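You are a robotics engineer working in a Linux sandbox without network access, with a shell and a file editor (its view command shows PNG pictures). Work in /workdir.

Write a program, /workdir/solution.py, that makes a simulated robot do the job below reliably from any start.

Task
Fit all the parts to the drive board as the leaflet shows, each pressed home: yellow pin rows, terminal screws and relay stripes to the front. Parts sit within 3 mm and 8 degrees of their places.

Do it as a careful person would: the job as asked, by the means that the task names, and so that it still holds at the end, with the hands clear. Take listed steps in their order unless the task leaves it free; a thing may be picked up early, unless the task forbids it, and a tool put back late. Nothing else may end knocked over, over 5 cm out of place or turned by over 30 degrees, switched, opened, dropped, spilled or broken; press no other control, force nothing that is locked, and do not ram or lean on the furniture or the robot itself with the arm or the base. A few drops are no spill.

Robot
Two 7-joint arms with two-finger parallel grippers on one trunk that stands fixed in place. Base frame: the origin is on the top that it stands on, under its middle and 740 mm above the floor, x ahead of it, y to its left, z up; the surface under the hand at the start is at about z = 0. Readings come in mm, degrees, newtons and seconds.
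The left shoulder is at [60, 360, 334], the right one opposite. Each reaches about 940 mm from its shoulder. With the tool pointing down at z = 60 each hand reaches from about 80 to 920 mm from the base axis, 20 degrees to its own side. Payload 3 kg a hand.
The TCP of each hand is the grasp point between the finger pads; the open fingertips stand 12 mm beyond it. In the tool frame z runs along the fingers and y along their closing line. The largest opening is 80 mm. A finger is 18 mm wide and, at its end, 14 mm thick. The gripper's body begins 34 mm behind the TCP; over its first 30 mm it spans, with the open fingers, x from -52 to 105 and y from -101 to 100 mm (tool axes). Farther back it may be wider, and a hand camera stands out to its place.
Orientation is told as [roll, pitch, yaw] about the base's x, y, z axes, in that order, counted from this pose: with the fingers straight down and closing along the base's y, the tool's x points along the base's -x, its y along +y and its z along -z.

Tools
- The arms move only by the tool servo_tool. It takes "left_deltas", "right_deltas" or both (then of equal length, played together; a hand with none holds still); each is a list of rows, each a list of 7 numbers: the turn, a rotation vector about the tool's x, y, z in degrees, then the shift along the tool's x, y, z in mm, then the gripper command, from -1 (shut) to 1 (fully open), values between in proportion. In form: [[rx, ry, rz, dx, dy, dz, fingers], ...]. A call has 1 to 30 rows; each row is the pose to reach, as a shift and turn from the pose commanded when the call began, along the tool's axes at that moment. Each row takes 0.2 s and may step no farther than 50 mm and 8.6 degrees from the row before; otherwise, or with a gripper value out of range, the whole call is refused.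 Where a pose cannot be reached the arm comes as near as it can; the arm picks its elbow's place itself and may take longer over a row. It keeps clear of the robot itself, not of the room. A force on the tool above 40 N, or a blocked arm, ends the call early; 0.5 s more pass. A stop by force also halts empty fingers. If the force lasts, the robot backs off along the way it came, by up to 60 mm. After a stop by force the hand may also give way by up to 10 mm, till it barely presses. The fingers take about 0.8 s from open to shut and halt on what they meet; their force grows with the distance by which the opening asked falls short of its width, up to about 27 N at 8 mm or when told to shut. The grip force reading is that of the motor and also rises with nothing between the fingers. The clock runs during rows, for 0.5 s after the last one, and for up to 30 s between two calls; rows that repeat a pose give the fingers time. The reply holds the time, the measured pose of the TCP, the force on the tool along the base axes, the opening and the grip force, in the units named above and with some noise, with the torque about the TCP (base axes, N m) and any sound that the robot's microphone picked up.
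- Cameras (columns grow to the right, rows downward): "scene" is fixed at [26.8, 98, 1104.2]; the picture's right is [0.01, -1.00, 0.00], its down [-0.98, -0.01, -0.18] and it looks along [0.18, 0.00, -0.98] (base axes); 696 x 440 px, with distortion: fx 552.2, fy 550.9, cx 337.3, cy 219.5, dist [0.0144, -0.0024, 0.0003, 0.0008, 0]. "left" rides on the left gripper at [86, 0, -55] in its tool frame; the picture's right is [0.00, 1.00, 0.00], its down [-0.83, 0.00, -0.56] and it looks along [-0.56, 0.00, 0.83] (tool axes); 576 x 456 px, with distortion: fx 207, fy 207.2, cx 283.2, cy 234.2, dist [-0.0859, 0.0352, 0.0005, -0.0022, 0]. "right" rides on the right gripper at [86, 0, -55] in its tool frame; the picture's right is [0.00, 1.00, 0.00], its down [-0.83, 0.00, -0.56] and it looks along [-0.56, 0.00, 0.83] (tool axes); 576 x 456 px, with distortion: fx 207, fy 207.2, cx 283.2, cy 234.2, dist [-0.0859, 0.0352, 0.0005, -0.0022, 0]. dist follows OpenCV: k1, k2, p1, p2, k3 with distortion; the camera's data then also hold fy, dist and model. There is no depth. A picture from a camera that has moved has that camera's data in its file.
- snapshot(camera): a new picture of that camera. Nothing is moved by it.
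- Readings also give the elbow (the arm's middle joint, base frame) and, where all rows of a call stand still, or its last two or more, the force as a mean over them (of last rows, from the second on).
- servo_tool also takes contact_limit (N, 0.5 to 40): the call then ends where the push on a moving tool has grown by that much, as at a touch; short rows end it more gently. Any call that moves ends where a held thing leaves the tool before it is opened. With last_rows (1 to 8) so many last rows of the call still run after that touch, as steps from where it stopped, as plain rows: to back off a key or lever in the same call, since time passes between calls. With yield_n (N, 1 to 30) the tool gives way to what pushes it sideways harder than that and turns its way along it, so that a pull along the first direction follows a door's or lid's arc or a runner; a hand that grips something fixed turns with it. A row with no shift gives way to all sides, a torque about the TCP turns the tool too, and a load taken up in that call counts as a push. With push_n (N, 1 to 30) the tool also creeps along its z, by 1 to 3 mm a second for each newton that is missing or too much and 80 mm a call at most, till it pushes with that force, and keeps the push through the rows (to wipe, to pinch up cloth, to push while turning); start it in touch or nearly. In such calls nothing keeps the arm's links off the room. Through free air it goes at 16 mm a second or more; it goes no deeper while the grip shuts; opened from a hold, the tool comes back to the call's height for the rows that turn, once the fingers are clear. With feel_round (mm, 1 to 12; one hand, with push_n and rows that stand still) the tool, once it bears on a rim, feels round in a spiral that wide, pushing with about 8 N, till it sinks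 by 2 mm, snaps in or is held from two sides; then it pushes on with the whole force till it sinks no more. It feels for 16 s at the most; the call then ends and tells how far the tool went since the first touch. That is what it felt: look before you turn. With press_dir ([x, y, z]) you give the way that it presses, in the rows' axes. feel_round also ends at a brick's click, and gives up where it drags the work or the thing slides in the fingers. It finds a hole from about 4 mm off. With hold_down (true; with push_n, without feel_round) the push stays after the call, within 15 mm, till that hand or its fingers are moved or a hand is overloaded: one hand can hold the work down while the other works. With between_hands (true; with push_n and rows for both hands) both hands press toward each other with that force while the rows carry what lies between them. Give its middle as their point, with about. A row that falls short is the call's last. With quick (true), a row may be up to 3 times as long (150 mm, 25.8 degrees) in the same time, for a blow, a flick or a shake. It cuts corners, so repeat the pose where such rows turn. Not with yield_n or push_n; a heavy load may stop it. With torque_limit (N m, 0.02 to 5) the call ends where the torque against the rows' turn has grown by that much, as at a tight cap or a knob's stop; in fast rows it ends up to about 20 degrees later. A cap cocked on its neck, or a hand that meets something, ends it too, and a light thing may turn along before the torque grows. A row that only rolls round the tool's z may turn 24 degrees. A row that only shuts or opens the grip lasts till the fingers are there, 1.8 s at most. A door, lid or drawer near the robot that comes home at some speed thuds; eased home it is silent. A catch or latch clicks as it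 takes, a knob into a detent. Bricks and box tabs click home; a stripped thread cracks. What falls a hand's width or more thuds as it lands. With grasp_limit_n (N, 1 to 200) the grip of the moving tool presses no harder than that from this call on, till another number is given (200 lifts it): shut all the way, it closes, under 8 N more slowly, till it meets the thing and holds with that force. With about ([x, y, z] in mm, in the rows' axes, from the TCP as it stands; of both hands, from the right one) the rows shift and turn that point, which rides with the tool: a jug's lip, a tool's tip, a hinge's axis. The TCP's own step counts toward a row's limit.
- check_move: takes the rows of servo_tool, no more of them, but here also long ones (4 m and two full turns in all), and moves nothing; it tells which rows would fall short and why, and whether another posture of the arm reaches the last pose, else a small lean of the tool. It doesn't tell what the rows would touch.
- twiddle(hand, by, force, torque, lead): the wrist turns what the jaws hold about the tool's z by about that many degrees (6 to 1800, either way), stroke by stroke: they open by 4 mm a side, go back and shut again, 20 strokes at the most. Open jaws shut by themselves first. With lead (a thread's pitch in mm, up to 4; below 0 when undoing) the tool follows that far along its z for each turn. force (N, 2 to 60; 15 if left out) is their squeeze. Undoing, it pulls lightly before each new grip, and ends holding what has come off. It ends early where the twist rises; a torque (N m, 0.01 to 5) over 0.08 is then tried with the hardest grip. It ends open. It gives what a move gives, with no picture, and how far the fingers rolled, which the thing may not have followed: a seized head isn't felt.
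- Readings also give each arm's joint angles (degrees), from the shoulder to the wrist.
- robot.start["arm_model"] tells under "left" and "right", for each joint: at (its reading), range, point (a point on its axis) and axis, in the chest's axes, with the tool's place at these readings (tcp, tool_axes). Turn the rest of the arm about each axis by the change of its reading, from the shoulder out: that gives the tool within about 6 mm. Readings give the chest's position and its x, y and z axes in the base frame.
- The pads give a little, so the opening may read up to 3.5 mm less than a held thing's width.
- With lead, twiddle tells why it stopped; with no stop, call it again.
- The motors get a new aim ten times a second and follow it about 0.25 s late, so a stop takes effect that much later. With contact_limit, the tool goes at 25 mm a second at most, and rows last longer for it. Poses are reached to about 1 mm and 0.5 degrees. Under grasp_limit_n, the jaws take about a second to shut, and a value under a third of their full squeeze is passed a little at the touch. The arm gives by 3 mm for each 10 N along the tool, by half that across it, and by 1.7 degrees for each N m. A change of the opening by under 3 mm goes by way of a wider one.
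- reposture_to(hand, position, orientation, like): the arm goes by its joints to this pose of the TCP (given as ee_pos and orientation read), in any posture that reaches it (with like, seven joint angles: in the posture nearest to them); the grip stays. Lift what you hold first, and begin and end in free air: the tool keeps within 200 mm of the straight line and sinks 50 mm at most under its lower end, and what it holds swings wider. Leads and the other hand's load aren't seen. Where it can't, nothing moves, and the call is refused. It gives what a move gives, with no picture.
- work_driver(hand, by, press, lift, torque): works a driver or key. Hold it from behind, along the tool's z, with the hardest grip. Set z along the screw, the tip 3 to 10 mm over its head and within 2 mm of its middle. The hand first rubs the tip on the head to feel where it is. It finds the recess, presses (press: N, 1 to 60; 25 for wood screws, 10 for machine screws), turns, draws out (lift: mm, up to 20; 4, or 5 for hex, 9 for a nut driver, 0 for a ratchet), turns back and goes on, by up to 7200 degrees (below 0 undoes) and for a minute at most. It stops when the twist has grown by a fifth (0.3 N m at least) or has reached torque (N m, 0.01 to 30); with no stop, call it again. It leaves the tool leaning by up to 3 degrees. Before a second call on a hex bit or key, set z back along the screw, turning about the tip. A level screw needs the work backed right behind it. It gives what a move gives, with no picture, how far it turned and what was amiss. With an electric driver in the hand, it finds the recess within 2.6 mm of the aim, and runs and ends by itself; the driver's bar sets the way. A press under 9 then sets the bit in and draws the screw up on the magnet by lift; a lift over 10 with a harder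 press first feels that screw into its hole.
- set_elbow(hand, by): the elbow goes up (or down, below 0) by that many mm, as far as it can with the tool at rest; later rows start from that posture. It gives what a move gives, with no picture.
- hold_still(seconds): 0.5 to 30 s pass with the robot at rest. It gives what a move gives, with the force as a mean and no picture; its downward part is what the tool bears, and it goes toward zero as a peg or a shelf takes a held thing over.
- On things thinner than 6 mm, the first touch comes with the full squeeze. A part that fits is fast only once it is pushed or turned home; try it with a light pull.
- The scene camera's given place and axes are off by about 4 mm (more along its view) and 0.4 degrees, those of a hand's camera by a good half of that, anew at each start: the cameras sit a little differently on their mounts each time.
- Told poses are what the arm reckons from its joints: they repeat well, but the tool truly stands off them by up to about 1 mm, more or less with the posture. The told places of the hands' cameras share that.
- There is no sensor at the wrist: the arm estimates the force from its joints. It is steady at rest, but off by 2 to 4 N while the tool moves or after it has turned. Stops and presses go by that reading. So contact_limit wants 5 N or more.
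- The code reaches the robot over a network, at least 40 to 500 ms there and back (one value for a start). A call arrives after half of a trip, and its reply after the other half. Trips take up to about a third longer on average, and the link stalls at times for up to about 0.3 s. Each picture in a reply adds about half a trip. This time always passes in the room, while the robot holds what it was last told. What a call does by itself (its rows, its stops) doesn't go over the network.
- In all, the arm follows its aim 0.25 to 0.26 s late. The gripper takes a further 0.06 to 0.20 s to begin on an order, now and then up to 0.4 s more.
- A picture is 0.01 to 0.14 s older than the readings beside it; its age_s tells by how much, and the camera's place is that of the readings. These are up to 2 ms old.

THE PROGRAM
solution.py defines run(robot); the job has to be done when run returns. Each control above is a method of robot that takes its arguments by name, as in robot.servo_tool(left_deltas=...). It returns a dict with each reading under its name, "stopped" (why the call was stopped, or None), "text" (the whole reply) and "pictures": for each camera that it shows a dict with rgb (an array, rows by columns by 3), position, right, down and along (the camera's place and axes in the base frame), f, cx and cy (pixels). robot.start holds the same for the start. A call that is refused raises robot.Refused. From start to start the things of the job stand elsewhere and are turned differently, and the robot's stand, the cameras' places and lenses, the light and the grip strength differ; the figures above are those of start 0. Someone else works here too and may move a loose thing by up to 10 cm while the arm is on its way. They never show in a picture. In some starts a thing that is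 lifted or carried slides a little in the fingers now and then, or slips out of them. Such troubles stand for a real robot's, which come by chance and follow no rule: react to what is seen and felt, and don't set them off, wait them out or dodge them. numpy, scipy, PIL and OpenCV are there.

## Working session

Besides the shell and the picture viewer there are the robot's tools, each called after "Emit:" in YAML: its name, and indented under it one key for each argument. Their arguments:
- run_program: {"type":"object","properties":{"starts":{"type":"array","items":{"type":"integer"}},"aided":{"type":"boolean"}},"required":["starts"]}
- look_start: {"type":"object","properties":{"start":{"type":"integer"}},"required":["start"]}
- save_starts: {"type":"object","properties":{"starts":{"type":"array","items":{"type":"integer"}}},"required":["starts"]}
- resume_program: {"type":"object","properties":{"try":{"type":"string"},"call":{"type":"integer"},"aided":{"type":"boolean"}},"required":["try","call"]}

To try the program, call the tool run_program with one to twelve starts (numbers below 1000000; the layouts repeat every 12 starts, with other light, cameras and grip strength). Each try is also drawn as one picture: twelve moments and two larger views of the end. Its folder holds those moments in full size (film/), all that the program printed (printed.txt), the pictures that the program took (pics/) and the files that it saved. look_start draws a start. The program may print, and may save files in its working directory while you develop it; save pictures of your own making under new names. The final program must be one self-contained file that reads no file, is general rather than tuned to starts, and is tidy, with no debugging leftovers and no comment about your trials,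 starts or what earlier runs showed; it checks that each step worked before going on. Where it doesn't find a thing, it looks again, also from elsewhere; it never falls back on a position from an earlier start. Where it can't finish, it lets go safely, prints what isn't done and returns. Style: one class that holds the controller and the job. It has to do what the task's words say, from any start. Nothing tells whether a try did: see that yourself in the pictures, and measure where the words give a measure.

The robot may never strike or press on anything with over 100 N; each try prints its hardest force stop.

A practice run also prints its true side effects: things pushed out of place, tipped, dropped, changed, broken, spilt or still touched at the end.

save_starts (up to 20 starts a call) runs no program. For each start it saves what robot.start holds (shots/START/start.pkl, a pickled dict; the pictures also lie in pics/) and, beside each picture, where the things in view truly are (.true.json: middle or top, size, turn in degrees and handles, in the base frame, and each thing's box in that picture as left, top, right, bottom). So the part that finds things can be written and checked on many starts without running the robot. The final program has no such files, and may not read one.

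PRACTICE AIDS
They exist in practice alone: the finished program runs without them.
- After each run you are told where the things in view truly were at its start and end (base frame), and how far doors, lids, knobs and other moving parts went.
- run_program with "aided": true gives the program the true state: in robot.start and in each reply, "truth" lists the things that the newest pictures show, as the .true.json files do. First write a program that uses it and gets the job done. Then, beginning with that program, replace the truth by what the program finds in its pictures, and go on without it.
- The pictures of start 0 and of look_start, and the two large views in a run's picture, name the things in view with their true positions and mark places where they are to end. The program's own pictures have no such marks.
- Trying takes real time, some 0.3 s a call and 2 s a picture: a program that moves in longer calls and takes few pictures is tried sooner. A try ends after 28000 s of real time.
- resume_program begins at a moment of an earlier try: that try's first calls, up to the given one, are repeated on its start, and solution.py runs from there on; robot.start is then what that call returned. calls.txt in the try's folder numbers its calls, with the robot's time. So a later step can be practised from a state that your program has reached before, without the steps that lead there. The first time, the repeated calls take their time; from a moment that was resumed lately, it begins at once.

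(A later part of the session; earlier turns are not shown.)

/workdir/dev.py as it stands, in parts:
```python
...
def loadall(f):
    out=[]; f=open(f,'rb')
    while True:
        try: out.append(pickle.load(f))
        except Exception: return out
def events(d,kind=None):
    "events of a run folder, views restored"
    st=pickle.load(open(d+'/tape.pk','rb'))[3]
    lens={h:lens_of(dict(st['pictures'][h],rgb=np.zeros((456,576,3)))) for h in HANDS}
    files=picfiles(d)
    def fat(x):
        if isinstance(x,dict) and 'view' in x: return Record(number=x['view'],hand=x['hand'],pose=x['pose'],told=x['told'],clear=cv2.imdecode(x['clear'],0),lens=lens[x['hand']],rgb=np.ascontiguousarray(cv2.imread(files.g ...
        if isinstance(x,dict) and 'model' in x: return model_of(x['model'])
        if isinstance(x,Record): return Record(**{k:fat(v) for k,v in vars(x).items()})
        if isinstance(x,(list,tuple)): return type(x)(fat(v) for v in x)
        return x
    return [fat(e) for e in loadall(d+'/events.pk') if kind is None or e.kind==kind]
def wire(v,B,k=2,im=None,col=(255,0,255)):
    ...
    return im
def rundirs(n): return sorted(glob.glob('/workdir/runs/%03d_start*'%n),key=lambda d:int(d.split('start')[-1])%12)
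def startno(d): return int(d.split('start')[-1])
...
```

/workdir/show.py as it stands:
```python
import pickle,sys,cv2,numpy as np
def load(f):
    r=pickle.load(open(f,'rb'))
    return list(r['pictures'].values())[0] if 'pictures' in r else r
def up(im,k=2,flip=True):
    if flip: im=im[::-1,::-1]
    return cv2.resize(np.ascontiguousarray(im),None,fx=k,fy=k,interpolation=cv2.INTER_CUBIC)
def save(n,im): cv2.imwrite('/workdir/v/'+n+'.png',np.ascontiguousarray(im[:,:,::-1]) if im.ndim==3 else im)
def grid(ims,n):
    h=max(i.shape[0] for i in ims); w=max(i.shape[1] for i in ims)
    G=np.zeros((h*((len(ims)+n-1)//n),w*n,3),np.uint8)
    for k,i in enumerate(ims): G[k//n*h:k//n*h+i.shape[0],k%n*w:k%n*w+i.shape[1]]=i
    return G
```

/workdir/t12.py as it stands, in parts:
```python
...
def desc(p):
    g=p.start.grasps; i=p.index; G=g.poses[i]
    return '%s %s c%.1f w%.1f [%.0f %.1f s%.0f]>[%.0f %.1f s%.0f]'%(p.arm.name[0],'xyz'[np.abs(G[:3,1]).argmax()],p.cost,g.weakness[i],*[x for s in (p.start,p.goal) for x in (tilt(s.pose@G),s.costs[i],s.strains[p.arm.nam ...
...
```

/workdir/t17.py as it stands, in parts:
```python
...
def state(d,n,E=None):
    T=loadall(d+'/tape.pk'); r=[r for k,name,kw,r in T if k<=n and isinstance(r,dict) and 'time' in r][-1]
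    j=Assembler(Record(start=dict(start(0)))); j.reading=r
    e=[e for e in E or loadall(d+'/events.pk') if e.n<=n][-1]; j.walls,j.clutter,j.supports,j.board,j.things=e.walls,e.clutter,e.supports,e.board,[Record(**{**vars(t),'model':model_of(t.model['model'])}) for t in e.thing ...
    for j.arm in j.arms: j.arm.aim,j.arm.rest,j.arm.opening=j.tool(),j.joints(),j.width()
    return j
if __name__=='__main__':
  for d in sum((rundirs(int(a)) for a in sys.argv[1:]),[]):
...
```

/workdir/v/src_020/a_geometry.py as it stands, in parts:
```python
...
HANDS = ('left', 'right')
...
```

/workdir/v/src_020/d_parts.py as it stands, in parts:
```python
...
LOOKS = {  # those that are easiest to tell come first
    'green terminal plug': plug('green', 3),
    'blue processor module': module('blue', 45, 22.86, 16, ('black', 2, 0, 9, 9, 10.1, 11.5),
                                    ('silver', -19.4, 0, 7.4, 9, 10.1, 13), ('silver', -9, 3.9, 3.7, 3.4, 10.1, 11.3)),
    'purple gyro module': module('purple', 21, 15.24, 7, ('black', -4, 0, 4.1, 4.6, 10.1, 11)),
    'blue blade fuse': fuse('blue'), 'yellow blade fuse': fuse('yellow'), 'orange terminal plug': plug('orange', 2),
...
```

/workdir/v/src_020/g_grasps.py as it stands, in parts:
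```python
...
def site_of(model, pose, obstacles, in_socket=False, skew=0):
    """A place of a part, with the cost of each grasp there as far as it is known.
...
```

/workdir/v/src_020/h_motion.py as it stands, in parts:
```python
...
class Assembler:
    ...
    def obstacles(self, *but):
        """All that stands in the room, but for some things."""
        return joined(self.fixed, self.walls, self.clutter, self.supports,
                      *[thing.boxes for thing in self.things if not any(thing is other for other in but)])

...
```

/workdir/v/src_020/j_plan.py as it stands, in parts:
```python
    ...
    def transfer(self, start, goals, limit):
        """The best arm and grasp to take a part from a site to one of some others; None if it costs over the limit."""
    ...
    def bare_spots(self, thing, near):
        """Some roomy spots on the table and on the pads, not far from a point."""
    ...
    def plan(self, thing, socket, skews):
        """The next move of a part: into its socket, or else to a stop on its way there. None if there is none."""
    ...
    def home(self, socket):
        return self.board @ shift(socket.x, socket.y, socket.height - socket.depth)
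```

```bash
cd /workdir; cat > mv.py <<'E'
# movements of non-parts during runs: mv.py RUN
from dev import *
for d in rundirs(int(sys.argv[1])):
    last={}
    for n,name,kw,r in loadall(d+'/tape.pk'):
        for t in (r.get('truth') or []) if isinstance(r,dict) else []:
            if t['name'] not in LOOKS:
                k=t['name'],t['name']=='leaflet' and t['centre'][1]>0; v=np.r_[t['centre'],t['yaw']]
                if k in last and np.abs(v-last[k]).max()>1.5 and 'cell' not in k[0]: print(startno(d),n,k[0],last[k],v); last[k]=v
                last.setdefault(k,v)
E
python3 mv.py 20; python3 mv.py 19; cat > pl.py <<'E'
# replay a plan event: pl.py DIR n
from t12 import *
from t17 import state
def load(d,n):
    d='/workdir/runs/'+d; E=loadall(d+'/events.pk'); e=[e for e in E if e.kind=='plan' and e.n<=n][-1]; j=state(d,e.n,[e]); j.bare=e.bare; j.arm=j.arms[HANDS.index(e.arm)]
    t=min(j.things,key=lambda t:np.linalg.norm(t.middle-e.thing.middle)); return j,t,e.socket
if __name__=='__main__':
  for n in sys.argv[2:]:
    j,t,s=load(sys.argv[1],int(n)); t0=time.time(); S=site_of(t.model,t.pose,j.obstacles(t)); m=j.transfer(S,[S],50); print(n,t.middle,t.moves,t.setbacks,'here',m and desc(m)); m=j.plan(t,s,[0]); print('  plan',m and desc(m),time.time()-t0, np.round(j.bare_spots(t,j.home(s)[:3,3])).tolist())
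E
python3 pl.py 020_start112 790;  python3 pl.py 020_start115 944 1060
```

```text
120 741 slotted pad [ 372. -118.    8.  -90.] [ 374. -118.    8.  -90.]
112 633 slotted pad [255. 116.   8. -87.] [250. 116.   7. -87.]
112 715 slotted pad [250. 116.   7. -87.] [250. 120.   8. -88.]
114 740 slotted pad [290.  43.   8. -91.] [293.  40.   7. -91.]
114 751 slotted pad [293.  40.   7. -91.] [297.  36.   8. -90.]
115 1064 slotted pad [295.  40.   8. -92.] [297.  45.   7. -92.]
115 1076 slotted pad [297.  45.   7. -92.] [297.  49.   8. -93.]
790 [149.95 139.35   2.3 ] 1 0 here r z c7.4 w5.4 [4 0.5 s55]>[4 0.5 s55] @[148 148   2] t86
  plan None 1.3236305713653564 [[568.0, 88.0, 0.0], [456.0, 72.0, 0.0], [152.0, -8.0, 0.0], [280.0, 648.0, 14.0], [200.0, 152.0, 14.0], [200.0, 72.0, 14.0]]
944 [ 97.82 158.21   2.45] 4 0 here r x c3.1 w2.1 [11 0.5 s19]>[11 0.5 s19] @[ 90 163   2] t86
  plan None 3.911560297012329 [[168.0, 56.0, 0.0], [408.0, 552.0, 0.0], [488.0, 552.0, 0.0], [248.0, 72.0, 14.0], [280.0, 536.0, 14.0]]
1060 [247.95  71.97  17.44] 11 0 here r x c2.3 w2.1 [-1 0.1 s13]>[-1 0.1 s13] @[255  78  17] t86
  plan None 6.711613416671753 [[168.0, 56.0, 0.0], [408.0, 552.0, 0.0], [488.0, 552.0, 0.0], [248.0, 72.0, 14.0], [280.0, 536.0, 14.0]]
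```

```bash
cd /workdir && wc -l src/*.py && cat src/j_plan.py
```

```text
   338 src/a_geometry.py
    83 src/b_camera.py
    92 src/c_board.py
   111 src/d_parts.py
   312 src/e_vision.py
   217 src/f_room.py
   152 src/g_grasps.py
   281 src/h_motion.py
   231 src/i_look.py
   131 src/j_plan.py
   250 src/k_handle.py
  2198 total

    # ------------------------------------------------------------ planning

    def strain_of(self, arm, poses):
        """The least strain with which an arm can come from free air and pass through some poses."""
        least = self.postures_for(arm, poses)[1].min(initial=np.inf)
        if 100 < least < np.inf:
            ways = itertools.islice(self.ways_out(poses[0], 0), 12)
            if not any(len(self.postures_for(arm, [*way[::-1], *poses[1:]])[1]) for way in ways):
                return np.inf
        return least

    def arm_cost(self, site, arm, index):
        key = arm.name, site.grasps.way[index]
        if key not in site.strains:
            site.strains[key] = self.strain_of(arm, approach(site, index))
        return max(site.strains[key] - 35, 0) / 35

    def transfer(self, start, goals, limit):
        """The best arm and grasp to take a part from a site to one of some others; None if it costs over the limit."""
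        grasps, best = start.grasps, None
        for goal in goals:
            base = grasps.weakness + np.float32(np.dot(difference(start.pose, goal.pose), (1 / 150, 1 / 400)))
            left = np.flatnonzero(base + start.costs + goal.costs < limit)
            while len(left):
                costs = base[left] + start.costs[left] + goal.costs[left]
                left = left[np.argsort(costs)][:(costs < limit).sum()]
                if not len(left):
                    break
                unchecked = [site for site in (start, goal) if not site.openings[left[0]]]
                if unchecked:
                    check_room(unchecked[0], left[unchecked[0].openings[left] == 0][:250])
                    continue
                for arm in self.arms_for(start.pose[:3, 3]):
                    cost = costs.min() + .3 * (arm is not self.arm)
                    for site in (start, goal):
                        cost += self.arm_cost(site, arm, left[0]) if cost < limit else 0
                    if cost < limit:
                        best, limit = Record(arm=arm, start=start, goal=goal, index=left[0], cost=cost), cost - .2
                left = left[grasps.way[left] != grasps.way[left[0]]]
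        return best

    def bare_spots(self, thing, near):
        """Some roomy spots on the table and on the pads, not far from a point."""
        others = [other.boxes for other in self.things if other is not thing]
        spots, obstacles = [], joined(taller(self.obstacles(thing), PAD_HEIGHT + 1), *others)
        for level in self.bare:
            room = sphere_gaps(level * (1, 1, 0) + 15 * Z, 0, obstacles).min(-1)
            worth = np.where(room > 40, np.minimum(room, 120) - .15 * np.linalg.norm(level - near, axis=1), -np.inf)
            for _ in range(3):
                if worth.max(initial=-np.inf) > -np.inf:
                    spots.append(level[worth.argmax()])
                    worth[np.linalg.norm(level - spots[-1], axis=1) < 80] = -np.inf
        return spots

    def stops(self, thing, near):
        """Places where a part can be set down: its pose when it is let go and when it has come to rest."""
        model, spots, stops = thing.model, self.bare_spots(thing, near), []
        as_it_lies = thing.pose[2, :3], max(model.rests, key=lambda up: up @ thing.pose[2, :3])
        for landing in landings_of(model.name) + [as_it_lies] * bool(np.dot(*as_it_lies) < .99):
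            poses = [leaning(landing[1], Z) @ leaning(up, landing[1]) @ shift(-model.middle) for up in landing]
            poses = [shift(0, 0, -carry(pose, model.corners)[..., 2].min()) @ pose for pose in poses]
            places = [shift(spot) @ turn(Z, yaw) for spot in spots for yaw in range(0, 360, 45)]
            stops += [place @ poses for place in self.random.permutation(places)[:24]]
        return stops

    def plan(self, thing, socket, skews):
        """The next move of a part: into its socket, or else to a stop on its way there. None if there is none."""
        model, obstacles, home = thing.model, self.obstacles(thing), self.home(socket)
        homes = [site_of(model, home @ twin, obstacles, in_socket=True) for twin in model.twins]
        stops = self.stops(thing, home[:3, 3])
        site = functools.lru_cache(200)(lambda stop, at_rest: site_of(model, stops[stop][at_rest], obstacles))

        def least_cost(pose):
            return 2 + 2 * thing.moves + (1.5 if pose[2, 2] > .7 else 6 if pose[2, 2] > -.7 else 15)

        def best_move(start, count, turned, limit):
            """The first move of a good way with up to so many stops; at the first one it is turned, or not."""
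            best = None if start.skew else self.transfer(start, homes, min(limit, 16))
            for stop, (_, pose) in enumerate(stops if count else ()):
                limit = min(limit, .85 * best.cost) if best else limit
                suits = {True: pose[2, 2] > start.pose[2, 2] + .4, False: pose[2, :3] @ start.pose[2, :3] > .75}
                if suits.get(turned, any(suits.values())) and limit > least_cost(pose) + 1:
                    move = self.transfer(start, [site(stop, 0)], min(limit - least_cost(pose), 20))
                    if move and move.cost + onward(stop, count - 1) < limit:
                        best, move.cost = move, move.cost + onward(stop, count - 1)
            return best

        @functools.cache
        def onward(stop, count):
            move = best_move(site(stop, 1), count, True, 50)
            return 2 + 2 * thing.moves + difference(*stops[stop])[1] / 20 + (move.cost if move else np.inf)

        starts = [site_of(model, thing.pose, obstacles, skew=skew) for skew in skews]
        moves = (best_move(start, count, False if start.skew else None, 60) for count in (1, 2, 3) for start in starts)
        return next(filter(None, moves), None)

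    def pushes_for(self, thing, length, limit):
        """Shifts of a length along the ground after which taking a part up costs less than a limit, the best first."""
        obstacles, found = self.obstacles(thing), []
        for angle in range(0, 360, 15):
            push = length * turn(Z, angle)[:3, 0]
            track = np.array([shift(share * push) @ thing.pose for share in np.linspace(0, 1, length // 5)])
            gaps = tool_gap(shift(0, 0, 2) @ track, thing.model.blocks, obstacles)
            if gaps.min() > min(gaps[0], 0) - .5:
                site = site_of(thing.model, track[-1], obstacles)
                move = self.transfer(site, [site], limit)
                found += [(move.cost + max(gaps[-1], 2) / 4, push)] if move else []
        return sorted(found, key=lambda option: option[0])

    def plan_shove(self, thing, limit):
        """A stroke of one fingertip that pushes a part to where it can be taken up. None if there is none."""
        angles = self.random.uniform((-180, -55, -30), (180, 38, 30), (2000, 3))
        tools = tools_at(thing.middle + 12 * Z, angles)
        reachable = (row for row, tool in zip(angles, tools) if any(self.effort(arm, tool) < np.inf for arm in self.arms))
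        angles, strokes = list(itertools.islice(reachable, 200)) or angles, []
        for length in (40, 70, 120):
            for onward, push in (self.pushes_for(thing, length, limit) * 5)[:10]:
                for cost, tool, opening in strokes_for(thing, push, self.obstacles(thing), angles, self.random)[:40]:
                    way = [shift(0, 0, HOVER) @ tool, tool, shift(push) @ tool, shift(push + HOVER * Z) @ tool]
                    strains = [(arm, self.strain_of(arm, way)) for arm in self.arms]
                    strokes += [Record(arm=arm, way=way, opening=opening, push=push, cost=onward + cost + strain / 25)
                                for arm, strain in strains if strain < np.inf]
                if len(strokes) > 40:
                    break
            if strokes:
                break
        return min(strokes, key=lambda stroke: stroke.cost, default=None)

    def home(self, socket):
        return self.board @ shift(socket.x, socket.y, socket.height - socket.depth)
```

```bash
cd /workdir && cat src/k_handle.py
```

```text
    # ------------------------------------------------------------ handling

    def force(self):
        return np.array(self.reading[self.arm.name + '_force'], float)

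    def lower(self, goal):
        """Brings the tool gently to a pose, or till it touches something; tells how far short it is."""
        back = unit(self.arm.aim[:3, 3] - goal[:3, 3])
        self.slide(*[shift(back * left) @ goal for left in (8, 5.5, 3.5, 2, 1, 0)], step=5, rest=1, contact_limit=9)
        return (self.tool() - goal)[:3, 3] @ back

    def snapped(self):
        return self.last_sound.endswith('snap')

    def push(self, depth):
        """Pushes down by small steps till a part snaps home, the tool has sunk by a depth, or it is stuck.

        A part that has snapped is pressed right down. Then the tool eases off; tells how low it came.
        """
        idle, load, heights = self.force(), np.zeros(3), 2 * [self.tool()[2, 3]]
        give = GIVE * (1 + self.arm.aim[2, 2] ** 2)
        while not self.snapped() and heights[0] - heights[-1] < depth and len(heights) < 25:
            step = shift(*GIVE * load[:2] / 2, -give * np.clip(13 - load[2], 5, 10))
            stopped = self.slide(step @ self.arm.aim, step=.8, rest=2, contact_limit=20)
            load = self.force() - idle
            heights.append(self.tool()[2, 3])
            if stopped or load[2] > (18 if heights[-3] - heights[-1] < .8 else 26):
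                break
        if self.snapped():
            self.slide(shift(0, 0, -give * max(19 - load[2], 4)) @ self.arm.aim, step=.3, rest=2, contact_limit=20)
            load = self.force() - idle
        lowest = self.tool()
        self.slide(shift(0, 0, give * max(load[2] - 1, 0)) @ self.arm.aim, step=2)
        return lowest

    def grip(self, opening):
        self.arm.opening = float(opening)
        self.slide()

    def seen_again(self, view, model, pose, doubt, axes=np.eye(4)):
        """The fit of a part that one view shows near a pose, close to the fingers."""
        middle, fingers = carry(pose, model.middle), placed(self.tool(), finger_boxes(round(self.width() + .5)))
        view = Record(**{**vars(view), 'clear': np.ones_like(view.clear)})
        patches = [patch_of(view, middle, model.radius + 8, joined(self.ground(middle), fingers))]
        return judged(model, aligned(model, pose, patches, COARSE + FINE, doubt, axes), patches)

    def shove(self, thing, stroke):
        hover, start, end, _ = stroke.way
        self.use(stroke.arm)
        self.arm.opening = float(stroke.opening)
        self.go(*stroke.way)
        if self.lower(start) < 2.5:
            self.slide(end, step=4, contact_limit=12)
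            self.slide(shift(-2 * unit(stroke.push)) @ self.arm.aim)
        gone = (self.tool() - start)[:3, 3] @ unit(stroke.push)
        self.slide(shift(0, 0, HOVER) @ self.arm.aim, step=8)
        self.note(thing, shift(max(gone - 3, 0) * unit(stroke.push)) @ thing.pose)

    def way_off_board(self, thing):
        """The shift that draws a part clear of the board's edge, if it hangs on it or lies under it."""
        corners = carry(inverse(self.board) @ thing.pose, thing.model.corners).reshape(-1, 3)
        middle = carry(inverse(self.board), thing.middle)[:2]
        axis = (np.abs(middle) - BOARD_HALF).argmax()
        overlap = (BOARD_HALF - np.abs(corners[corners[:, 2] < -3, :2])).min(1).max(initial=-np.inf)
        return self.board[:3, axis] * np.sign(middle[axis]) * (overlap + 11 if overlap > -1 else 0)

    def pick(self, thing, move):
        model, grasps = thing.model, move.start.grasps
        hover, tool = approach(move.start, move.index)
        self.use(move.arm)
        self.arm.opening = float(move.start.openings[move.index])
        self.go(hover, tool)
        fit = self.seen_again(self.snapshot(), model, thing.pose, (.01, .01, 5, 2, 2, .01))
        if difference(fit.pose, thing.pose)[0] > 3 or fit.edges + max(fit.colour, 0) < .5:
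            raise Setback(f'the {model.name} has moved')
        if self.lower(shift(0, 0, -1. * (grasps.weakness[move.index] > WEAK)) @ tool) < 2.5:
            self.grip(0)
            if -3.5 < self.width() - grasps.width[move.index] < 1.5 and self.width() > 1.5:
                off = inverse(tool) @ self.tool()
                gripped = tool @ nudge(np.r_[rotation_vector(off), off[:3, 3]] * (0, 1, 0, 1, 0, 1))
                self.arm.held = Record(thing=thing, model=model, move=move, pose=inverse(gripped) @ move.start.pose)
                thing.boxes, self.last_sound = NO_BOXES, ''
                aside = self.way_off_board(thing)
                if aside.any():
                    hover = shift(aside) @ hover
                    self.slide(shift(aside) @ self.arm.aim, step=1)
            else:
                self.grip(move.start.openings[move.index])
        self.slide(hover, step=6)
        if not self.arm.held:
            raise Setback(f'the fingers missed the {model.name}')

    def check_hold(self, view):
        """Sees how the held part sits in the fingers; tells how far it has slid and turned."""
        held, tool = self.arm.held, self.tool()
        if self.width() < 1.5:
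            raise Setback(f'the {held.model.name} has left the fingers')
        sight = unit((carry(held.pose, held.model.middle) - CAMERA[:3, 3]) * (1, 0, 1))
        fit = self.seen_again(view, held.model, tool @ held.pose, (.3, 3, .3, 3, .3, .1), tool @ leaning(Z, sight))
        before, held.pose = held.pose, inverse(tool) @ fit.pose
        return difference(*[pose @ shift(held.model.middle) for pose in (before, held.pose)])

    def board_offset(self, view):
        """How far the board's print is off its place in a view."""
        normal, pull = np.eye(3) / 4, np.zeros(3)
        for spot, ray in find_labels(view, self.board, 3):
            ray = unit(view.pose[:3, :3] @ ray)
            across = np.eye(3) - np.outer(ray, ray)
            miss = across @ (view.pose[:3, 3] - carry(self.board, spot))
            normal, pull = normal + across / (1 + miss @ miss), pull + miss / (1 + miss @ miss)
        return np.linalg.solve(normal, pull)

    def let_go(self, site):
        held, self.arm.held = self.arm.held, None
        self.note(held.thing, site.pose if self.snapped() else self.tool() @ held.pose)
        self.grip(site.openings[held.move.index])
        held.thing.snapped = self.snapped()
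        hover, tool = approach(site, held.move.index)
        self.slide(hover @ inverse(tool) @ self.arm.aim, step=8)

    def set_down(self, site):
        held = self.arm.held
        hover, tool = approach(site, held.move.index)
        self.go(hover, tool)
        self.check_hold(self.snapshot())
        sunk = site.corners[:, 2].min() - carry(tool @ held.pose, held.model.corners)[..., 2].min()
        self.lower(shift(0, 0, sunk - .3) @ tool)
        self.let_go(site)

    def insert(self, site, socket):
        """Feels the held part into its socket."""
        held = self.arm.held
        self.go(*approach(site, held.move.index))
        view = self.snapshot()
        self.check_hold(view)
        home = shift(self.board_offset(view)) @ site.pose
        across = unit(self.arm.aim[:3, 1] * (1, 1, 0))
        for offset in SEARCH:
            over = shift(offset[0] * np.cross(across, Z) + offset[1] * across + (socket.depth + 1.5) * Z)
            over = over @ home @ inverse(held.pose)
            self.slide(shift(0, 0, 2) @ over, step=6, contact_limit=12)
            self.arm.aim = self.tool()
            self.slide(over, rest=3)
            lowest = self.push(socket.depth + 4)
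            if not self.snapped():
                self.check_hold(self.snapshot())
            if self.snapped() or (lowest @ held.pose - home)[2, 3] < socket.depth - 2.2:
                return self.let_go(site)
            self.slide(shift(0, 0, 4) @ self.arm.aim, step=2)
        raise Setback(f'the {held.model.name} does not go into its socket')

    def press(self, thing, socket):
        """Presses a part home with the shut fingertips, and feels how high it stands."""
        model, home = thing.model, self.home(socket)
        top = model.high[(np.maximum(model.low, -model.high)[:, :2] < 6).all(1), 2].max()
        tools = np.array([home @ shift(0, 0, top + FINGER_END) @ turn(Z, yaw) @ DOWN for yaw in range(0, 360, 30)])
        gaps = tool_gap(tools, hand_boxes(0), self.obstacles(thing), 3)
        _, _, arm, tool = min((self.effort(arm, tool) + 60 * (arm is not self.arm) - 40 * gap, number, arm, tool)
                              for number, (arm, (tool, gap)) in enumerate(itertools.product(self.arms, zip(tools, gaps))))
        self.use(arm)
        arm.opening, self.last_sound = 0., ''
        self.go(shift(0, 0, HOVER) @ tool, tool)
        self.lower(shift(0, 0, max((thing.pose - home)[2, 3], 0) + 2) @ tool)
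        proud = (self.push(socket.depth + 5) - tool)[2, 3]
        thing.snapped = self.snapped() or proud < (1.2 if thing.snapped else .5)
        self.note(thing, home if thing.snapped else thing.pose)
        self.slide(shift(0, 0, HOVER) @ tool, step=10)
        if not thing.snapped:
            raise Setback(f'the {model.name} does not go home')

    # ------------------------------------------------------------ the job

    def sits_in(self, thing, socket, height=None):
        """Whether a part stands the right way round in a socket, no higher over its home than a height."""
        home = self.home(socket)
        x, y, z = carry(inverse(home), thing.middle) - thing.model.middle
        return (np.hypot(x, y) < (2.8 if thing.snapped else 1.3) and z < (height or socket.depth - 1)
                and turned_by(thing.model, thing.pose, home) < 10)

    def move_on(self, thing, socket):
        """Carries a part to its socket or to a stop on its way; one that offers no good hold is pushed free first."""
        move, stroke = self.plan(thing, socket, [0]), None
        if not move or thing.setbacks == 2 or (move.start.grasps.weakness[move.index] > WEAK and not thing.moves):
            stroke = self.plan_shove(thing, 9 if move else 45)
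        if stroke:
            return self.shove(thing, stroke)
        move = move or self.plan(thing, socket, [15, -15, 30, -30, 45, -45])
        if not move:
            raise Setback(f'there is no way to take up the {thing.model.name}')
        self.pick(thing, move)
        return self.insert(move.goal, socket) if move.goal.in_socket else self.set_down(move.goal)

    def advance(self, thing, socket):
        """Takes a part one step toward its home in a socket; tells whether it is seen to be there."""
        if not thing.examined:
            self.examine(thing)
        if thing.snapped and self.sits_in(thing, socket, 2):
            return True
        for other in self.things:
            if not other.examined and np.linalg.norm(other.middle - thing.middle) < 35 + other.model.radius:
                with contextlib.suppress(Setback):
                    self.examine(other)
        if self.sits_in(thing, socket) and thing.presses < 2:
            thing.presses += 1
            self.press(thing, socket)
        else:
            self.move_on(thing, socket)
            thing.moves, thing.presses = thing.moves + 1, 0
        return False

    def recover(self):
        """After a setback, puts back what the hand holds, or notes that it is gone."""
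        arm = self.arm
        for _ in range(3):
            with contextlib.suppress(Setback):
                if arm.held:
                    self.slide(rest=3)
                    if self.width() > 1.5:
                        self.set_down(arm.held.move.start)
                    else:
                        self.forget(arm.held.thing, arm.aim[:3, 3])
                        arm.held = None

    def fill(self, socket):
        """Fits a part to a socket; tells whether that worked."""
        for _ in range(10):
            thing = None
            try:
                thing = min(self.loose(socket), key=lambda thing: 100 * (thing.setbacks - thing.moves)
                            + np.linalg.norm(thing.middle - self.home(socket)[:3, 3]))
                if self.advance(thing, socket):
                    self.note(thing, self.home(socket), examined=True)
                    return True
            except Setback:
                if not thing:
                    break
                thing.setbacks, thing.examined = thing.setbacks + 1, False
                self.recover()
                if thing.setbacks % 3 == 0 and not self.sits_in(thing, socket):
                    self.doubt(thing)
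        return False

    def work(self):
        self.survey()
        empty = [socket for socket in SOCKETS if not (self.fill(socket) or self.fill(socket))]
        empty = [socket for socket in empty if not self.fill(socket)]
        self.park()
        for socket in empty:
            print(f'Not done: a {socket.name} is not fitted.')
```

```bash
cd /workdir && cat src/g_grasps.py
```

```text
# ---------------------------------------------------------------- ways to hold a part

HOVER = 30.  # how far over its place a part is taken up or brought in
WEAK = 5.  # the weakness of a grasp that holds a part by a corner or by its pins
FINGER_CORNERS = np.array([(-9, 0, FINGER_END, 1), (9, 0, FINGER_END, 1)], np.float32)
HAND_CORNERS = np.array([pose @ (*corner * half, 1) for pose, half in zip(*HAND_BODY) for corner in CORNERS], np.float32)


@functools.lru_cache(2)
def grasps_of(name):
    """Poses of the tool in a part's frame that hold it, with the width and the weakness of each.

    Those that are turned alike share a number, their way. The lever is how far the hold is off the part's axis.
    """
    model, found = model_of(name), []
    for side in (shift(model.middle) @ pose for pose in (turn(Z, 90), np.eye(4), turn(X, 90))):
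        low, high = (bound(carry(inverse(side), model.corners), 1) for bound in (np.min, np.max))
        cells = plane(turn(X, 90), model.radius, model.radius, .8).reshape(-1, 3)
        over = ((cells[:, None] >= low - .1) & (cells[:, None] < high + .1))[..., ::2].all(-1)
        cells, over = cells[over.any(1)].astype(np.float32), over[over.any(1)]
        faces = np.where(over, np.array([high[:, 1], -low[:, 1]], np.float32)[:, None], -99).max(-1)[:, None]
        for angle in range(0, 360, 5):
            across, _, along = carry(turn(Y, -angle), cells).astype(np.float32).T
            places = plane(shift(0, 0, along.min() + 2) @ turn(X, 90), np.abs(across).max() + 7, 12, 1.)[:, ::2]
            places = places.reshape(-1, 3).astype(np.float32)
            within = np.minimum(9 - np.abs(across - places[:, :1]), FINGER_END - along + places[:, 2:])
            reach = np.where(within > -1.5, faces, -99).max(-1)
            touch = np.clip(within / 2 + .25, 0, 1) * ((faces > reach[..., None] - 1).all(0) & (along > places[:, 2:] - 6))
            firm = touch.sum(1) > 4
            places, reach, touch = places[firm], reach[:, firm], touch[firm]
            places[:, 1] = (reach[0] - reach[1]) / 2
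            lever = np.linalg.norm(carry(side, touch @ cells / touch.sum(1)[:, None])[:, :2], axis=1)
            for flip in (0, 180):
                poses = np.tile(turn(Z, flip), (len(places), 1, 1))
                poses[:, :3, 3] = places
                found.append(dict(poses=side @ turn(Y, angle) @ poses, width=reach.sum(0), lever=lever,
                                  weakness=15 / np.sqrt(touch.sum(1)), way=np.full(len(places), len(found))))
    return Record(**{key: np.concatenate([some[key] for some in found]).astype(np.float32) for key in found[0]})


@functools.cache
def landings_of(name):
    """Ways to set a part down: the direction that is up when it is let go, and the one when it has come to rest."""
    model = model_of(name)
    corners = model.corners.reshape(-1, 3) - model.centre

    def settled(up):
        for _ in range(60):
            ups = unit(up + .03 * SIGHTS)
            up = ups[(ups @ corners.T).min(1).argmax()]
        return (model.rests @ up).argmax()

    landings = [(up, up) for index, up in enumerate(model.rests)
                if all(settled(unit(up + .1 * way)) == index for way in (X, Y, Z, -X, -Y, -Z))]
    for axis in (X, Y, -X, -Y):
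        ups = [turn(axis, angle)[2, :3] for angle in range(0, 140, 5)]
        ends = [settled(up) for up in ups]
        landings += [(ups[k - 2], model.rests[ends[k - 2]]) for k in range(4, len(ups))
                     if ends[k - 4] == ends[k - 1] != ends[k]]
    return sorted(landings, key=lambda landing: -landing[0][2] - 2 * landing[1][2])


def site_of(model, pose, obstacles, in_socket=False, skew=0):
    """A place of a part, with the cost of each grasp there as far as it is known.

    With a skew, the grasps are turned about the upright by that angle and take the part by its corners.
    """
    grasps, corners = grasps_of(model.name), carry(pose, model.corners.reshape(-1, 3))
    pose = about(carry(pose, model.centre), turn(Z, skew)) @ pose
    ups = np.einsum('i,nij->nj', pose[2].astype(np.float32), grasps.poses)
    usable = (ups[:, 2] < -.33) & ((FINGER_CORNERS @ ups.T).min(0) > corners[:, 2].min() - 1)
    usable[usable] = (HAND_CORNERS @ ups[usable].T).min(0) > 0
    costs = (np.arccos(np.clip(-ups[:, 2], -1, 1)) / .8) ** 2 + grasps.lever / (4 if in_socket else 30) + abs(skew) / 30
    return Record(pose=pose, corners=corners, obstacles=within_reach(obstacles, pose[:3, 3], 230), grasps=grasps,
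                  costs=np.where(usable, costs, np.inf).astype(np.float16), openings=np.zeros(len(costs), np.float16),
                  in_socket=in_socket, skew=skew, strains={})


def finger_gap(tools, openings, obstacles):
    """For N poses of the tool, each with its own opening, the gap between the fingers and some boxes."""
    poses, halves = finger_boxes(0)
    poses = np.tile(poses, (len(tools), 1, 1, 1))
    poses[..., 1, 3] += np.sign(poses[..., 1, 3]) * openings[:, None] / 2
    return box_gap(tools[:, None] @ poses, halves, obstacles, 3)


def check_room(site, index):
    """Adds the want of room to the costs of some grasps at a site, and chooses how far the fingers open."""
    tools = site.pose @ site.grasps.poses[index]
    near, raised = within_reach(site.obstacles, site.pose[:3, 3], 110), shift(0, 0, 3) @ tools

    def cost(gap, least, ample, weight):
        return np.where(gap < least, np.inf, weight * np.maximum(1 - gap / ample, 0) ** 2)

    spans = 2 * np.abs(site.corners @ tools[:, :3, 1].T - dot(tools[:, :3, 1], tools[:, :3, 3])).max(0)
    openings = spans + np.array([(7, 5) if site.in_socket else (11, 7, 4)]).T
    open_costs = [cost(finger_gap(raised, opening, near), .6, 3, 4) + .5 * k ** 2 for k, opening in enumerate(openings)]
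    site.openings[index] = np.choose(np.argmin(open_costs, 0), openings)
    body = tool_gap(tools, HAND_BODY, site.obstacles, 12)
    site.costs[index] += (np.min(open_costs, 0) + cost(body, .3, 12, 3) + cost(body, .3, 2.5, 6)
                          + cost(finger_gap(tools, site.grasps.width[index] - 3 * site.in_socket, near), .1, 3, .5))


def approach(site, index):
    """The tool's pose over a site and at it."""
    tool = site.pose @ site.grasps.poses[index]
    tool[:3, :3] = Rotation.from_matrix(tool[:3, :3]).as_matrix()
    return shift(HOVER * unit(Z - tool[:3, 1] * tool[2, 1])) @ tool, tool


def tools_at(point, angles):
    """N poses of the tool at a point, from their yaw, pitch and roll."""
    tools = np.tile(shift(point), (len(angles), 1, 1))
    tools[:, :3, :3] = Rotation.from_euler('ZYX', angles, degrees=True).as_matrix()
    return tools @ DOWN


def strokes_for(thing, push, obstacles, angles, random):
    """Ways to push a part along with one fingertip: the cost, the tool's first pose and the opening, the best first.

    The search starts from some angles of the tool.
    """
    model, way, obstacles = thing.model, unit(push), within_reach(obstacles, thing.middle, 230)
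    frame = shift(carry(thing.pose, model.centre)) @ leaning(X, way)
    cells = plane(frame @ shift(-40, 0, 0) @ turn(Y, 90), model.radius, model.radius, 1.).reshape(-1, 3)
    cells = cells[np.isfinite(ray_reach(cells, way + 0 * cells, placed(thing.pose, model.blocks)))]

    def rated(trials, stages):
        """A trial is a row of the tool's angles, the fingertip's place, and the opening, signed for the finger."""
        tools, tips, openings = tools_at(0, trials[:, :3]), carry(frame, trials[:, 3:6]), np.abs(trials[:, 6])
        axes, sideways = tools[:, :3, :3], np.copysign(openings / 2 + 7, trials[:, 6])
        tools[:, :3, 3] = tips - axes[..., 2] * FINGER_END - axes[..., 1] * sideways[:, None]
        met = np.less(*ray_spans((cells - tips[:, None]) @ axes, (way @ axes)[:, None], (-8, -6, -20), (8, 6, -1)))
        aside = np.linalg.norm(met @ carry(inverse(frame), cells)[:, 1:], axis=1) / (met.sum(1) + 1e-9)
        slightness, askew = 15 / np.sqrt(met.sum(1) + 1) + aside / 2, 1 - np.abs(way @ axes)[:, :2].max(1)
        track = [shift(share * push) @ tools for share in np.linspace(0, 1, stages)]
        fingers = np.min([finger_gap(stage, openings, obstacles) for stage in track], 0)
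        body = np.min([tool_gap(stage, HAND_BODY, obstacles, 12) for stage in track], 0)
        faults = np.maximum((.6 - fingers, 1.5 - body, 2.5 - finger_gap(tools, openings, thing.boxes), 40 * (askew - .3),
                             (1 - met.sum(1) / 2) * np.linalg.norm(trials[:, 4:6], axis=1) / 4), 0).sum(0)
        costs = np.where(faults < .1, slightness + 30 * askew + 3 * (1 - body / 12) ** 2, np.inf)
        return faults + np.maximum(slightness, 4) / 20, costs, tools, openings

    low, high = np.array([(-999, -55, -40, -model.radius - 14, -12, -10, -79), (999, 55, 40, -10, 12, 10, 79)])
    best = np.c_[random.choice(angles, 120), random.uniform(low, high, (120, 7))[:, 3:]]
    for spread in np.geomspace(3, .3, 30):
        steps = random.normal(size=(len(best), 8, 7)) * spread * (3, 2, 2, 1, 1, 1, 8) * np.linspace(0, 1, 8)[:, None]
        trials = np.clip(best[:, None] + steps, low, high)
        best = trials[range(len(best)), rated(trials.reshape(-1, 7), 1)[0].reshape(len(best), -1).argmin(1)]
    return sorted((stroke for stroke in zip(*rated(best, 8)[1:]) if stroke[0] < np.inf), key=lambda stroke: stroke[0])
```

```bash
cd /workdir && cat src/i_look.py
```

```text
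    # ------------------------------------------------------------ looking

    def snapshot(self, picture=None):
        """A view from the working hand's camera."""
        arm = self.arm
        picture = picture or self.robot.snapshot(camera=arm.name)['pictures'][arm.name]
        told = camera_pose(picture)
        arm.offsets.append((told - inverse(arm.frame) @ self.tool() @ CAMERA)[:3, 3])
        told = shift(-np.mean(arm.offsets, 0)) @ told
        view = Record(hand=arm.name, rgb=np.ascontiguousarray(picture['rgb']), lens=arm.lens, told=told,
                      pose=arm.frame @ told @ arm.mount, clear=clear_of_hand(arm.lens, round(self.width())))
        spheres = [arm_shape(hand, self.reading[hand + '_joint angles'])[1][0] for hand in HANDS]
        return masked(view, FIXED_PARTS, spheres)

    def viewpoints(self, point, distance, earlier, field, lowest, subject):
        """Free poses of the tool whose camera shows a point, each with its worth, the best first."""
        random, count = self.random, 1200
        tools = tools_at(point, random.uniform((-180, -38, -25), (180, 25, 25), (count, 3)))
        tools[:200] = self.arm.aim
        rays = unit(np.c_[random.uniform(-field, field, (count, 2)) * (1, .5) - (0, .3), np.ones(count)])
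        sides = -np.einsum('nij,nj->ni', (tools @ CAMERA)[:, :3, :3], rays)
        distances = distance * (1 + .7 * random.random(count) ** 3)
        tools[:, :3, 3] += point + sides * distances[:, None] - (tools @ CAMERA)[:, :3, 3]
        gaps = tool_gap(tools, hand_boxes(0), self.obstacles(), 40)
        usable = (sides[:, 2] > np.sin(np.radians(lowest))) & (gaps > 14)
        tools, sides, distances, gaps = tools[usable], sides[usable], distances[usable], gaps[usable]
        spots = point + np.array([(7, 0, 1), (-7, 0, 1), (0, 7, 1), (0, -7, 1), (0, 0, 4)])[:, None]
        shown = (ray_reach(spots, sides + 0 * spots, self.obstacles(subject)) > distances).mean(0)
        seen_from = np.array([-Z] + [unit(view.pose[:3, 3] - point) for view in earlier])
        novelty = np.minimum(np.degrees(np.arccos(np.clip(sides @ seen_from.T, -1, 1))).min(1), 65)
        worth = novelty + 100 * shown + gaps / 2 - 80 * distances / distance
        return [(tools[index], worth[index]) for index in np.argsort(-worth) if shown[index] > .3]

    def look_at(self, point, distance, earlier=(), field=.75, lowest=30, subject=None, arms=None):
        """A view of a point from about a distance, from a side that earlier views haven't shown.

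        The point is seen within a field about the picture's clear middle, from higher than the lowest angle.
        """
        viewpoints, choices = self.viewpoints(point, distance, earlier, field, lowest, subject), []
        for arm in arms or [self.arm]:
            costs = ((.4 * self.effort(arm, tool) + 12 * (arm is not self.arm) - worth, arm, tool)
                     for tool, worth in viewpoints)
            choices += itertools.islice((choice for choice in costs if choice[0] < np.inf), 40)
        for _, arm, tool in sorted(choices, key=lambda choice: choice[0])[:8]:
            with contextlib.suppress(Setback):
                self.use(arm)
                arm.opening = 0.
                self.go(tool)
                return self.snapshot()
        raise Setback('no camera can get a view')

    def arms_for(self, point):
        """Both arms, first the one that reaches a point more easily."""
        def awkwardness(arm):
            reach = np.linalg.norm((point - carry(MIRROR[arm.name], SHOULDER))[:2])
            return max(3 * (260 - reach), reach - 700, 0) + 15 * (arm is not self.arm)
        return sorted(self.arms, key=awkwardness)

    def sweep(self, xs, ys, height):
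        """Views from a height, over as many points of a grid as the cameras can get at."""
        views, points = [], [np.array([x, y, height - 100.]) for x in xs for y in ys]
        while points:
            nearest = np.argmin([np.linalg.norm(point - self.arm.aim[:3, 3])
                                 + 1e4 * (self.arms_for(point)[0] is not self.arm) for point in points])
            point = points.pop(nearest)
            for aim, distance, lowest in ((point, 100, 80), (point * (1, 1, 0) + 10 * Z, .9 * height, 40)):
                with contextlib.suppress(Setback):
                    self.use(self.arms_for(point)[0])
                    views.append(self.look_at(aim, distance, field=.1, lowest=lowest))
                    break
        return views

    def calibrate(self):
        """Sets the working arm and its camera right by the board's print; the first arm sets the board right."""
        arm, views = self.arm, []
        for number, aim in enumerate(3 * [(-55, -35), (-50, 30), (0, 0), (50, 35), (55, -30)] * 2):
            with contextlib.suppress(Setback):
                views.append(self.look_at(carry(self.board, (*aim, 24)), 98, views, field=.3, lowest=48))
            if number % 10 == 9:
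                told_aim = inverse(arm.frame) @ arm.aim
                for reach in (16, 4, 3):
                    arm.frame, arm.mount, agreed = calibration(views, self.board, reach)
                    if not any(other.calibrated for other in self.arms):
                        level = shift(*arm.frame[:2, 3], 0) @ turn(Z, rotation_vector(arm.frame)[2])
                        self.board, arm.frame = inverse(level) @ self.board, inverse(level) @ arm.frame
                    for view in views:
                        view.pose = arm.frame @ view.told @ arm.mount
                arm.aim, arm.calibrated = arm.frame @ told_aim, agreed >= 50
                if arm.calibrated:
                    return
        raise Setback(f"the {arm.name} camera cannot read the board's print")

    def map_table(self, views):
        for view in views:
            arm = self.arms[HANDS.index(view.hand)]
            view.pose = arm.frame @ view.told @ arm.mount
        self.walls, self.pads = find_walls(views), find_pads(views)
        self.supports = joined(self.pads, placed(self.board, joined(BOARD_BOXES, SOCKET_BOXES)))
        walls = tuple(array[1:] for array in self.walls)
        self.clutter = find_clutter(views, joined(FIXED_PARTS, walls, self.supports))
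        self.bare = find_bare(views, self.pads, joined(FIXED_PARTS, walls, self.supports, self.clutter))

    def overview(self):
        """Maps the room from high above."""
        views = []
        for self.arm in self.arms:
            views.append(self.snapshot(self.robot.start['pictures'][self.arm.name]))
        self.walls = find_walls(views)
        for self.arm in self.arms:
            self.arm.opening = 0.
            self.slide(shift(0, 0, max(TALLEST + 70 - self.arm.aim[2, 3], 0)) @ self.arm.aim, rest=3)
            self.park()
            views.append(self.snapshot())
        self.walls = find_walls(views)
        far, left = (self.walls[0][k + 1, k, 3] - self.walls[1][k + 1, k] for k in (0, 1))
        self.clutter = boxes_of([(220, 1500, -1500, 1500, 0, TALLEST)])
        for height in (TALLEST + 130, TALLEST + 200):
            views += self.sweep((220, far - 130), np.linspace(-330, left - 170, 4), height)
            self.board = find_board(views)
            if self.board is not None:
                break
        else:
            raise Setback('the drive board is not to be seen')
        self.map_table(views)
        return views

    def survey(self):
        """Maps the room, sets the cameras right, and maps it again from nearer, with the parts."""
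        views = self.overview()
        self.clutter = joined(self.clutter, boxes_of([(100, 1500, -1500, 1500, 0, PARTS_HEIGHT)]))
        for arm in self.arms_for(self.arm.aim[:3, 3]):
            self.use(arm)
            self.calibrate()
        near = self.sweep_table()
        self.map_table(views + near)
        self.take_stock(near)

    def sweep_table(self, offset=0):
        x, y = self.board[:2, 3] + offset
        return self.sweep(x + np.array([-210, -40, 120]), y + np.array([-400, -230, -60, 110, 270]), 230)

    # ------------------------------------------------------------ keeping track of the parts

    def note(self, thing, pose, examined=False):
        """Notes where a thing is; till it is examined, it is given a wider berth."""
        poses, halves = placed(pose, thing.model.boxes)
        thing.pose, thing.middle, thing.examined = pose, carry(pose, thing.model.middle), examined
        thing.boxes = poses, halves + (0 if examined else 5)

    def forget(self, thing, point):
        self.things = [other for other in self.things if other is not thing]
        self.lost_at[thing.model.name] = point

    def doubt(self, thing):
        self.mistakes[thing.model.name].append(thing.middle)
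        self.forget(thing, thing.middle)

    def ground(self, point):
        return within_reach(joined(self.walls, self.supports, FIXED_PARTS), point, 60)

    def take_stock(self, views):
        """Notes those of the missing parts that some views show. A doubtful find gives way to a better one."""
        hiding, sockets = joined(self.fixed, self.clutter), placed(self.board, SOCKET_BOXES)
        finds = self.things

        def taken(point, things):
            return any(np.linalg.norm((point - thing.middle)[:2]) < .8 * thing.model.radius for thing in things)

        def wanting(name, things):
            return sum(socket.name == name for socket in SOCKETS) - sum(thing.model.name == name for thing in things)

        def best_finds(least_merit):
            things = []
            for find in sorted(finds, key=lambda find: -find.merit):
                larger = [other for other in finds if other.model.colours[0] == find.model.colours[0]
                          and other.model.area > find.model.area * max(find.merit / max(other.merit, .1), 1)]
                free = wanting(find.model.name, things) and not taken(find.middle, things + larger)
                things += [find] if find.merit == np.inf or (free and find.merit > least_merit) else []
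            return things

        for name, (points, plainness) in sightings(views, self.board, hiding).items():
            plainness -= 1.5 * covered(points, sockets, 10) + covered(points, self.clutter, 0)
            plainness -= 3 * sum(np.linalg.norm((points - spot)[:, :2], axis=1) < 20 for spot in self.mistakes[name])
            enough = len(finds) + 3 * wanting(name, best_finds(SURE))
            for index in np.argsort(-plainness)[:32]:
                point, sure = points[index], best_finds(SURE)
                if len(finds) >= enough and (plainness[index] < 1 or not wanting(name, sure)):
                    break
                showing = nearest_views(views, point, joined(hiding, self.walls, self.supports))
                if showing and not taken(point, best_finds(1.5 * SURE)):
                    fit = glimpsed(model_of(name), showing, point, self.ground(point), self.random)
                    finds.append(Record(model=fit.model, merit=fit.merit + plainness[index] / 2,
                                        snapped=False, moves=0, presses=0, setbacks=0))
                    self.note(finds[-1], fit.pose)
        self.things = best_finds(1)

    def loose(self, socket):
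        """The parts that are free for a socket. If none is known, it looks for one, near by and then all over."""
        name, others = socket.name, [other for other in SOCKETS if other.name == socket.name and other is not socket]
        for number in range(3):
            things = [thing for thing in self.things
                      if thing.model.name == name and not any(self.sits_in(thing, other) for other in others)]
            if name in self.lost_at:
                x, y, _ = self.lost_at.pop(name)
                self.take_stock(self.sweep((x - 70, x + 50), (y - 70, y + 70), 190))
            elif things:
                return things
            elif number < 2:
                self.take_stock(self.sweep_table(self.random.uniform(-40, 40, 2)))
        raise Setback(f'no {name} is to be seen')

    def examine(self, thing):
        """Finds a thing's pose from close by."""
        views, middle = [], thing.middle
        for count in (3, 5):
            while len(views) < count:
                point = np.r_[middle[:2], max(middle[2], ground_under(middle, self.ground(middle)) + 4, 4)]
                views.append(self.look_at(point, 85, views, subject=thing, arms=self.arms))
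            middle = glimpsed(thing.model, views[-4:], middle, self.ground(middle), self.random).middle
            fit = fitted(thing.model, views[-4:], middle, self.ground(middle), self.random, [thing.pose][:thing.moves])
            moved, middle = np.linalg.norm(fit.middle - middle), fit.middle
            quality = (fit.edges + fit.colour) * (1 if fit.edges > .6 and fit.amiss < 2 else .4)
            quality /= 1.8 if 'fuse' in thing.model.name else 1  # so plain a shape fits much else fairly well
            if quality < .3 or (quality > 1.2 and fit.rival < .87 and moved < 7):
                break
        if quality < 1:
            self.doubt(thing)
            raise Setback(f'the {thing.model.name} is not where it was seen')
        thing.merit = np.inf
        self.note(thing, fit.pose, examined=True)
```

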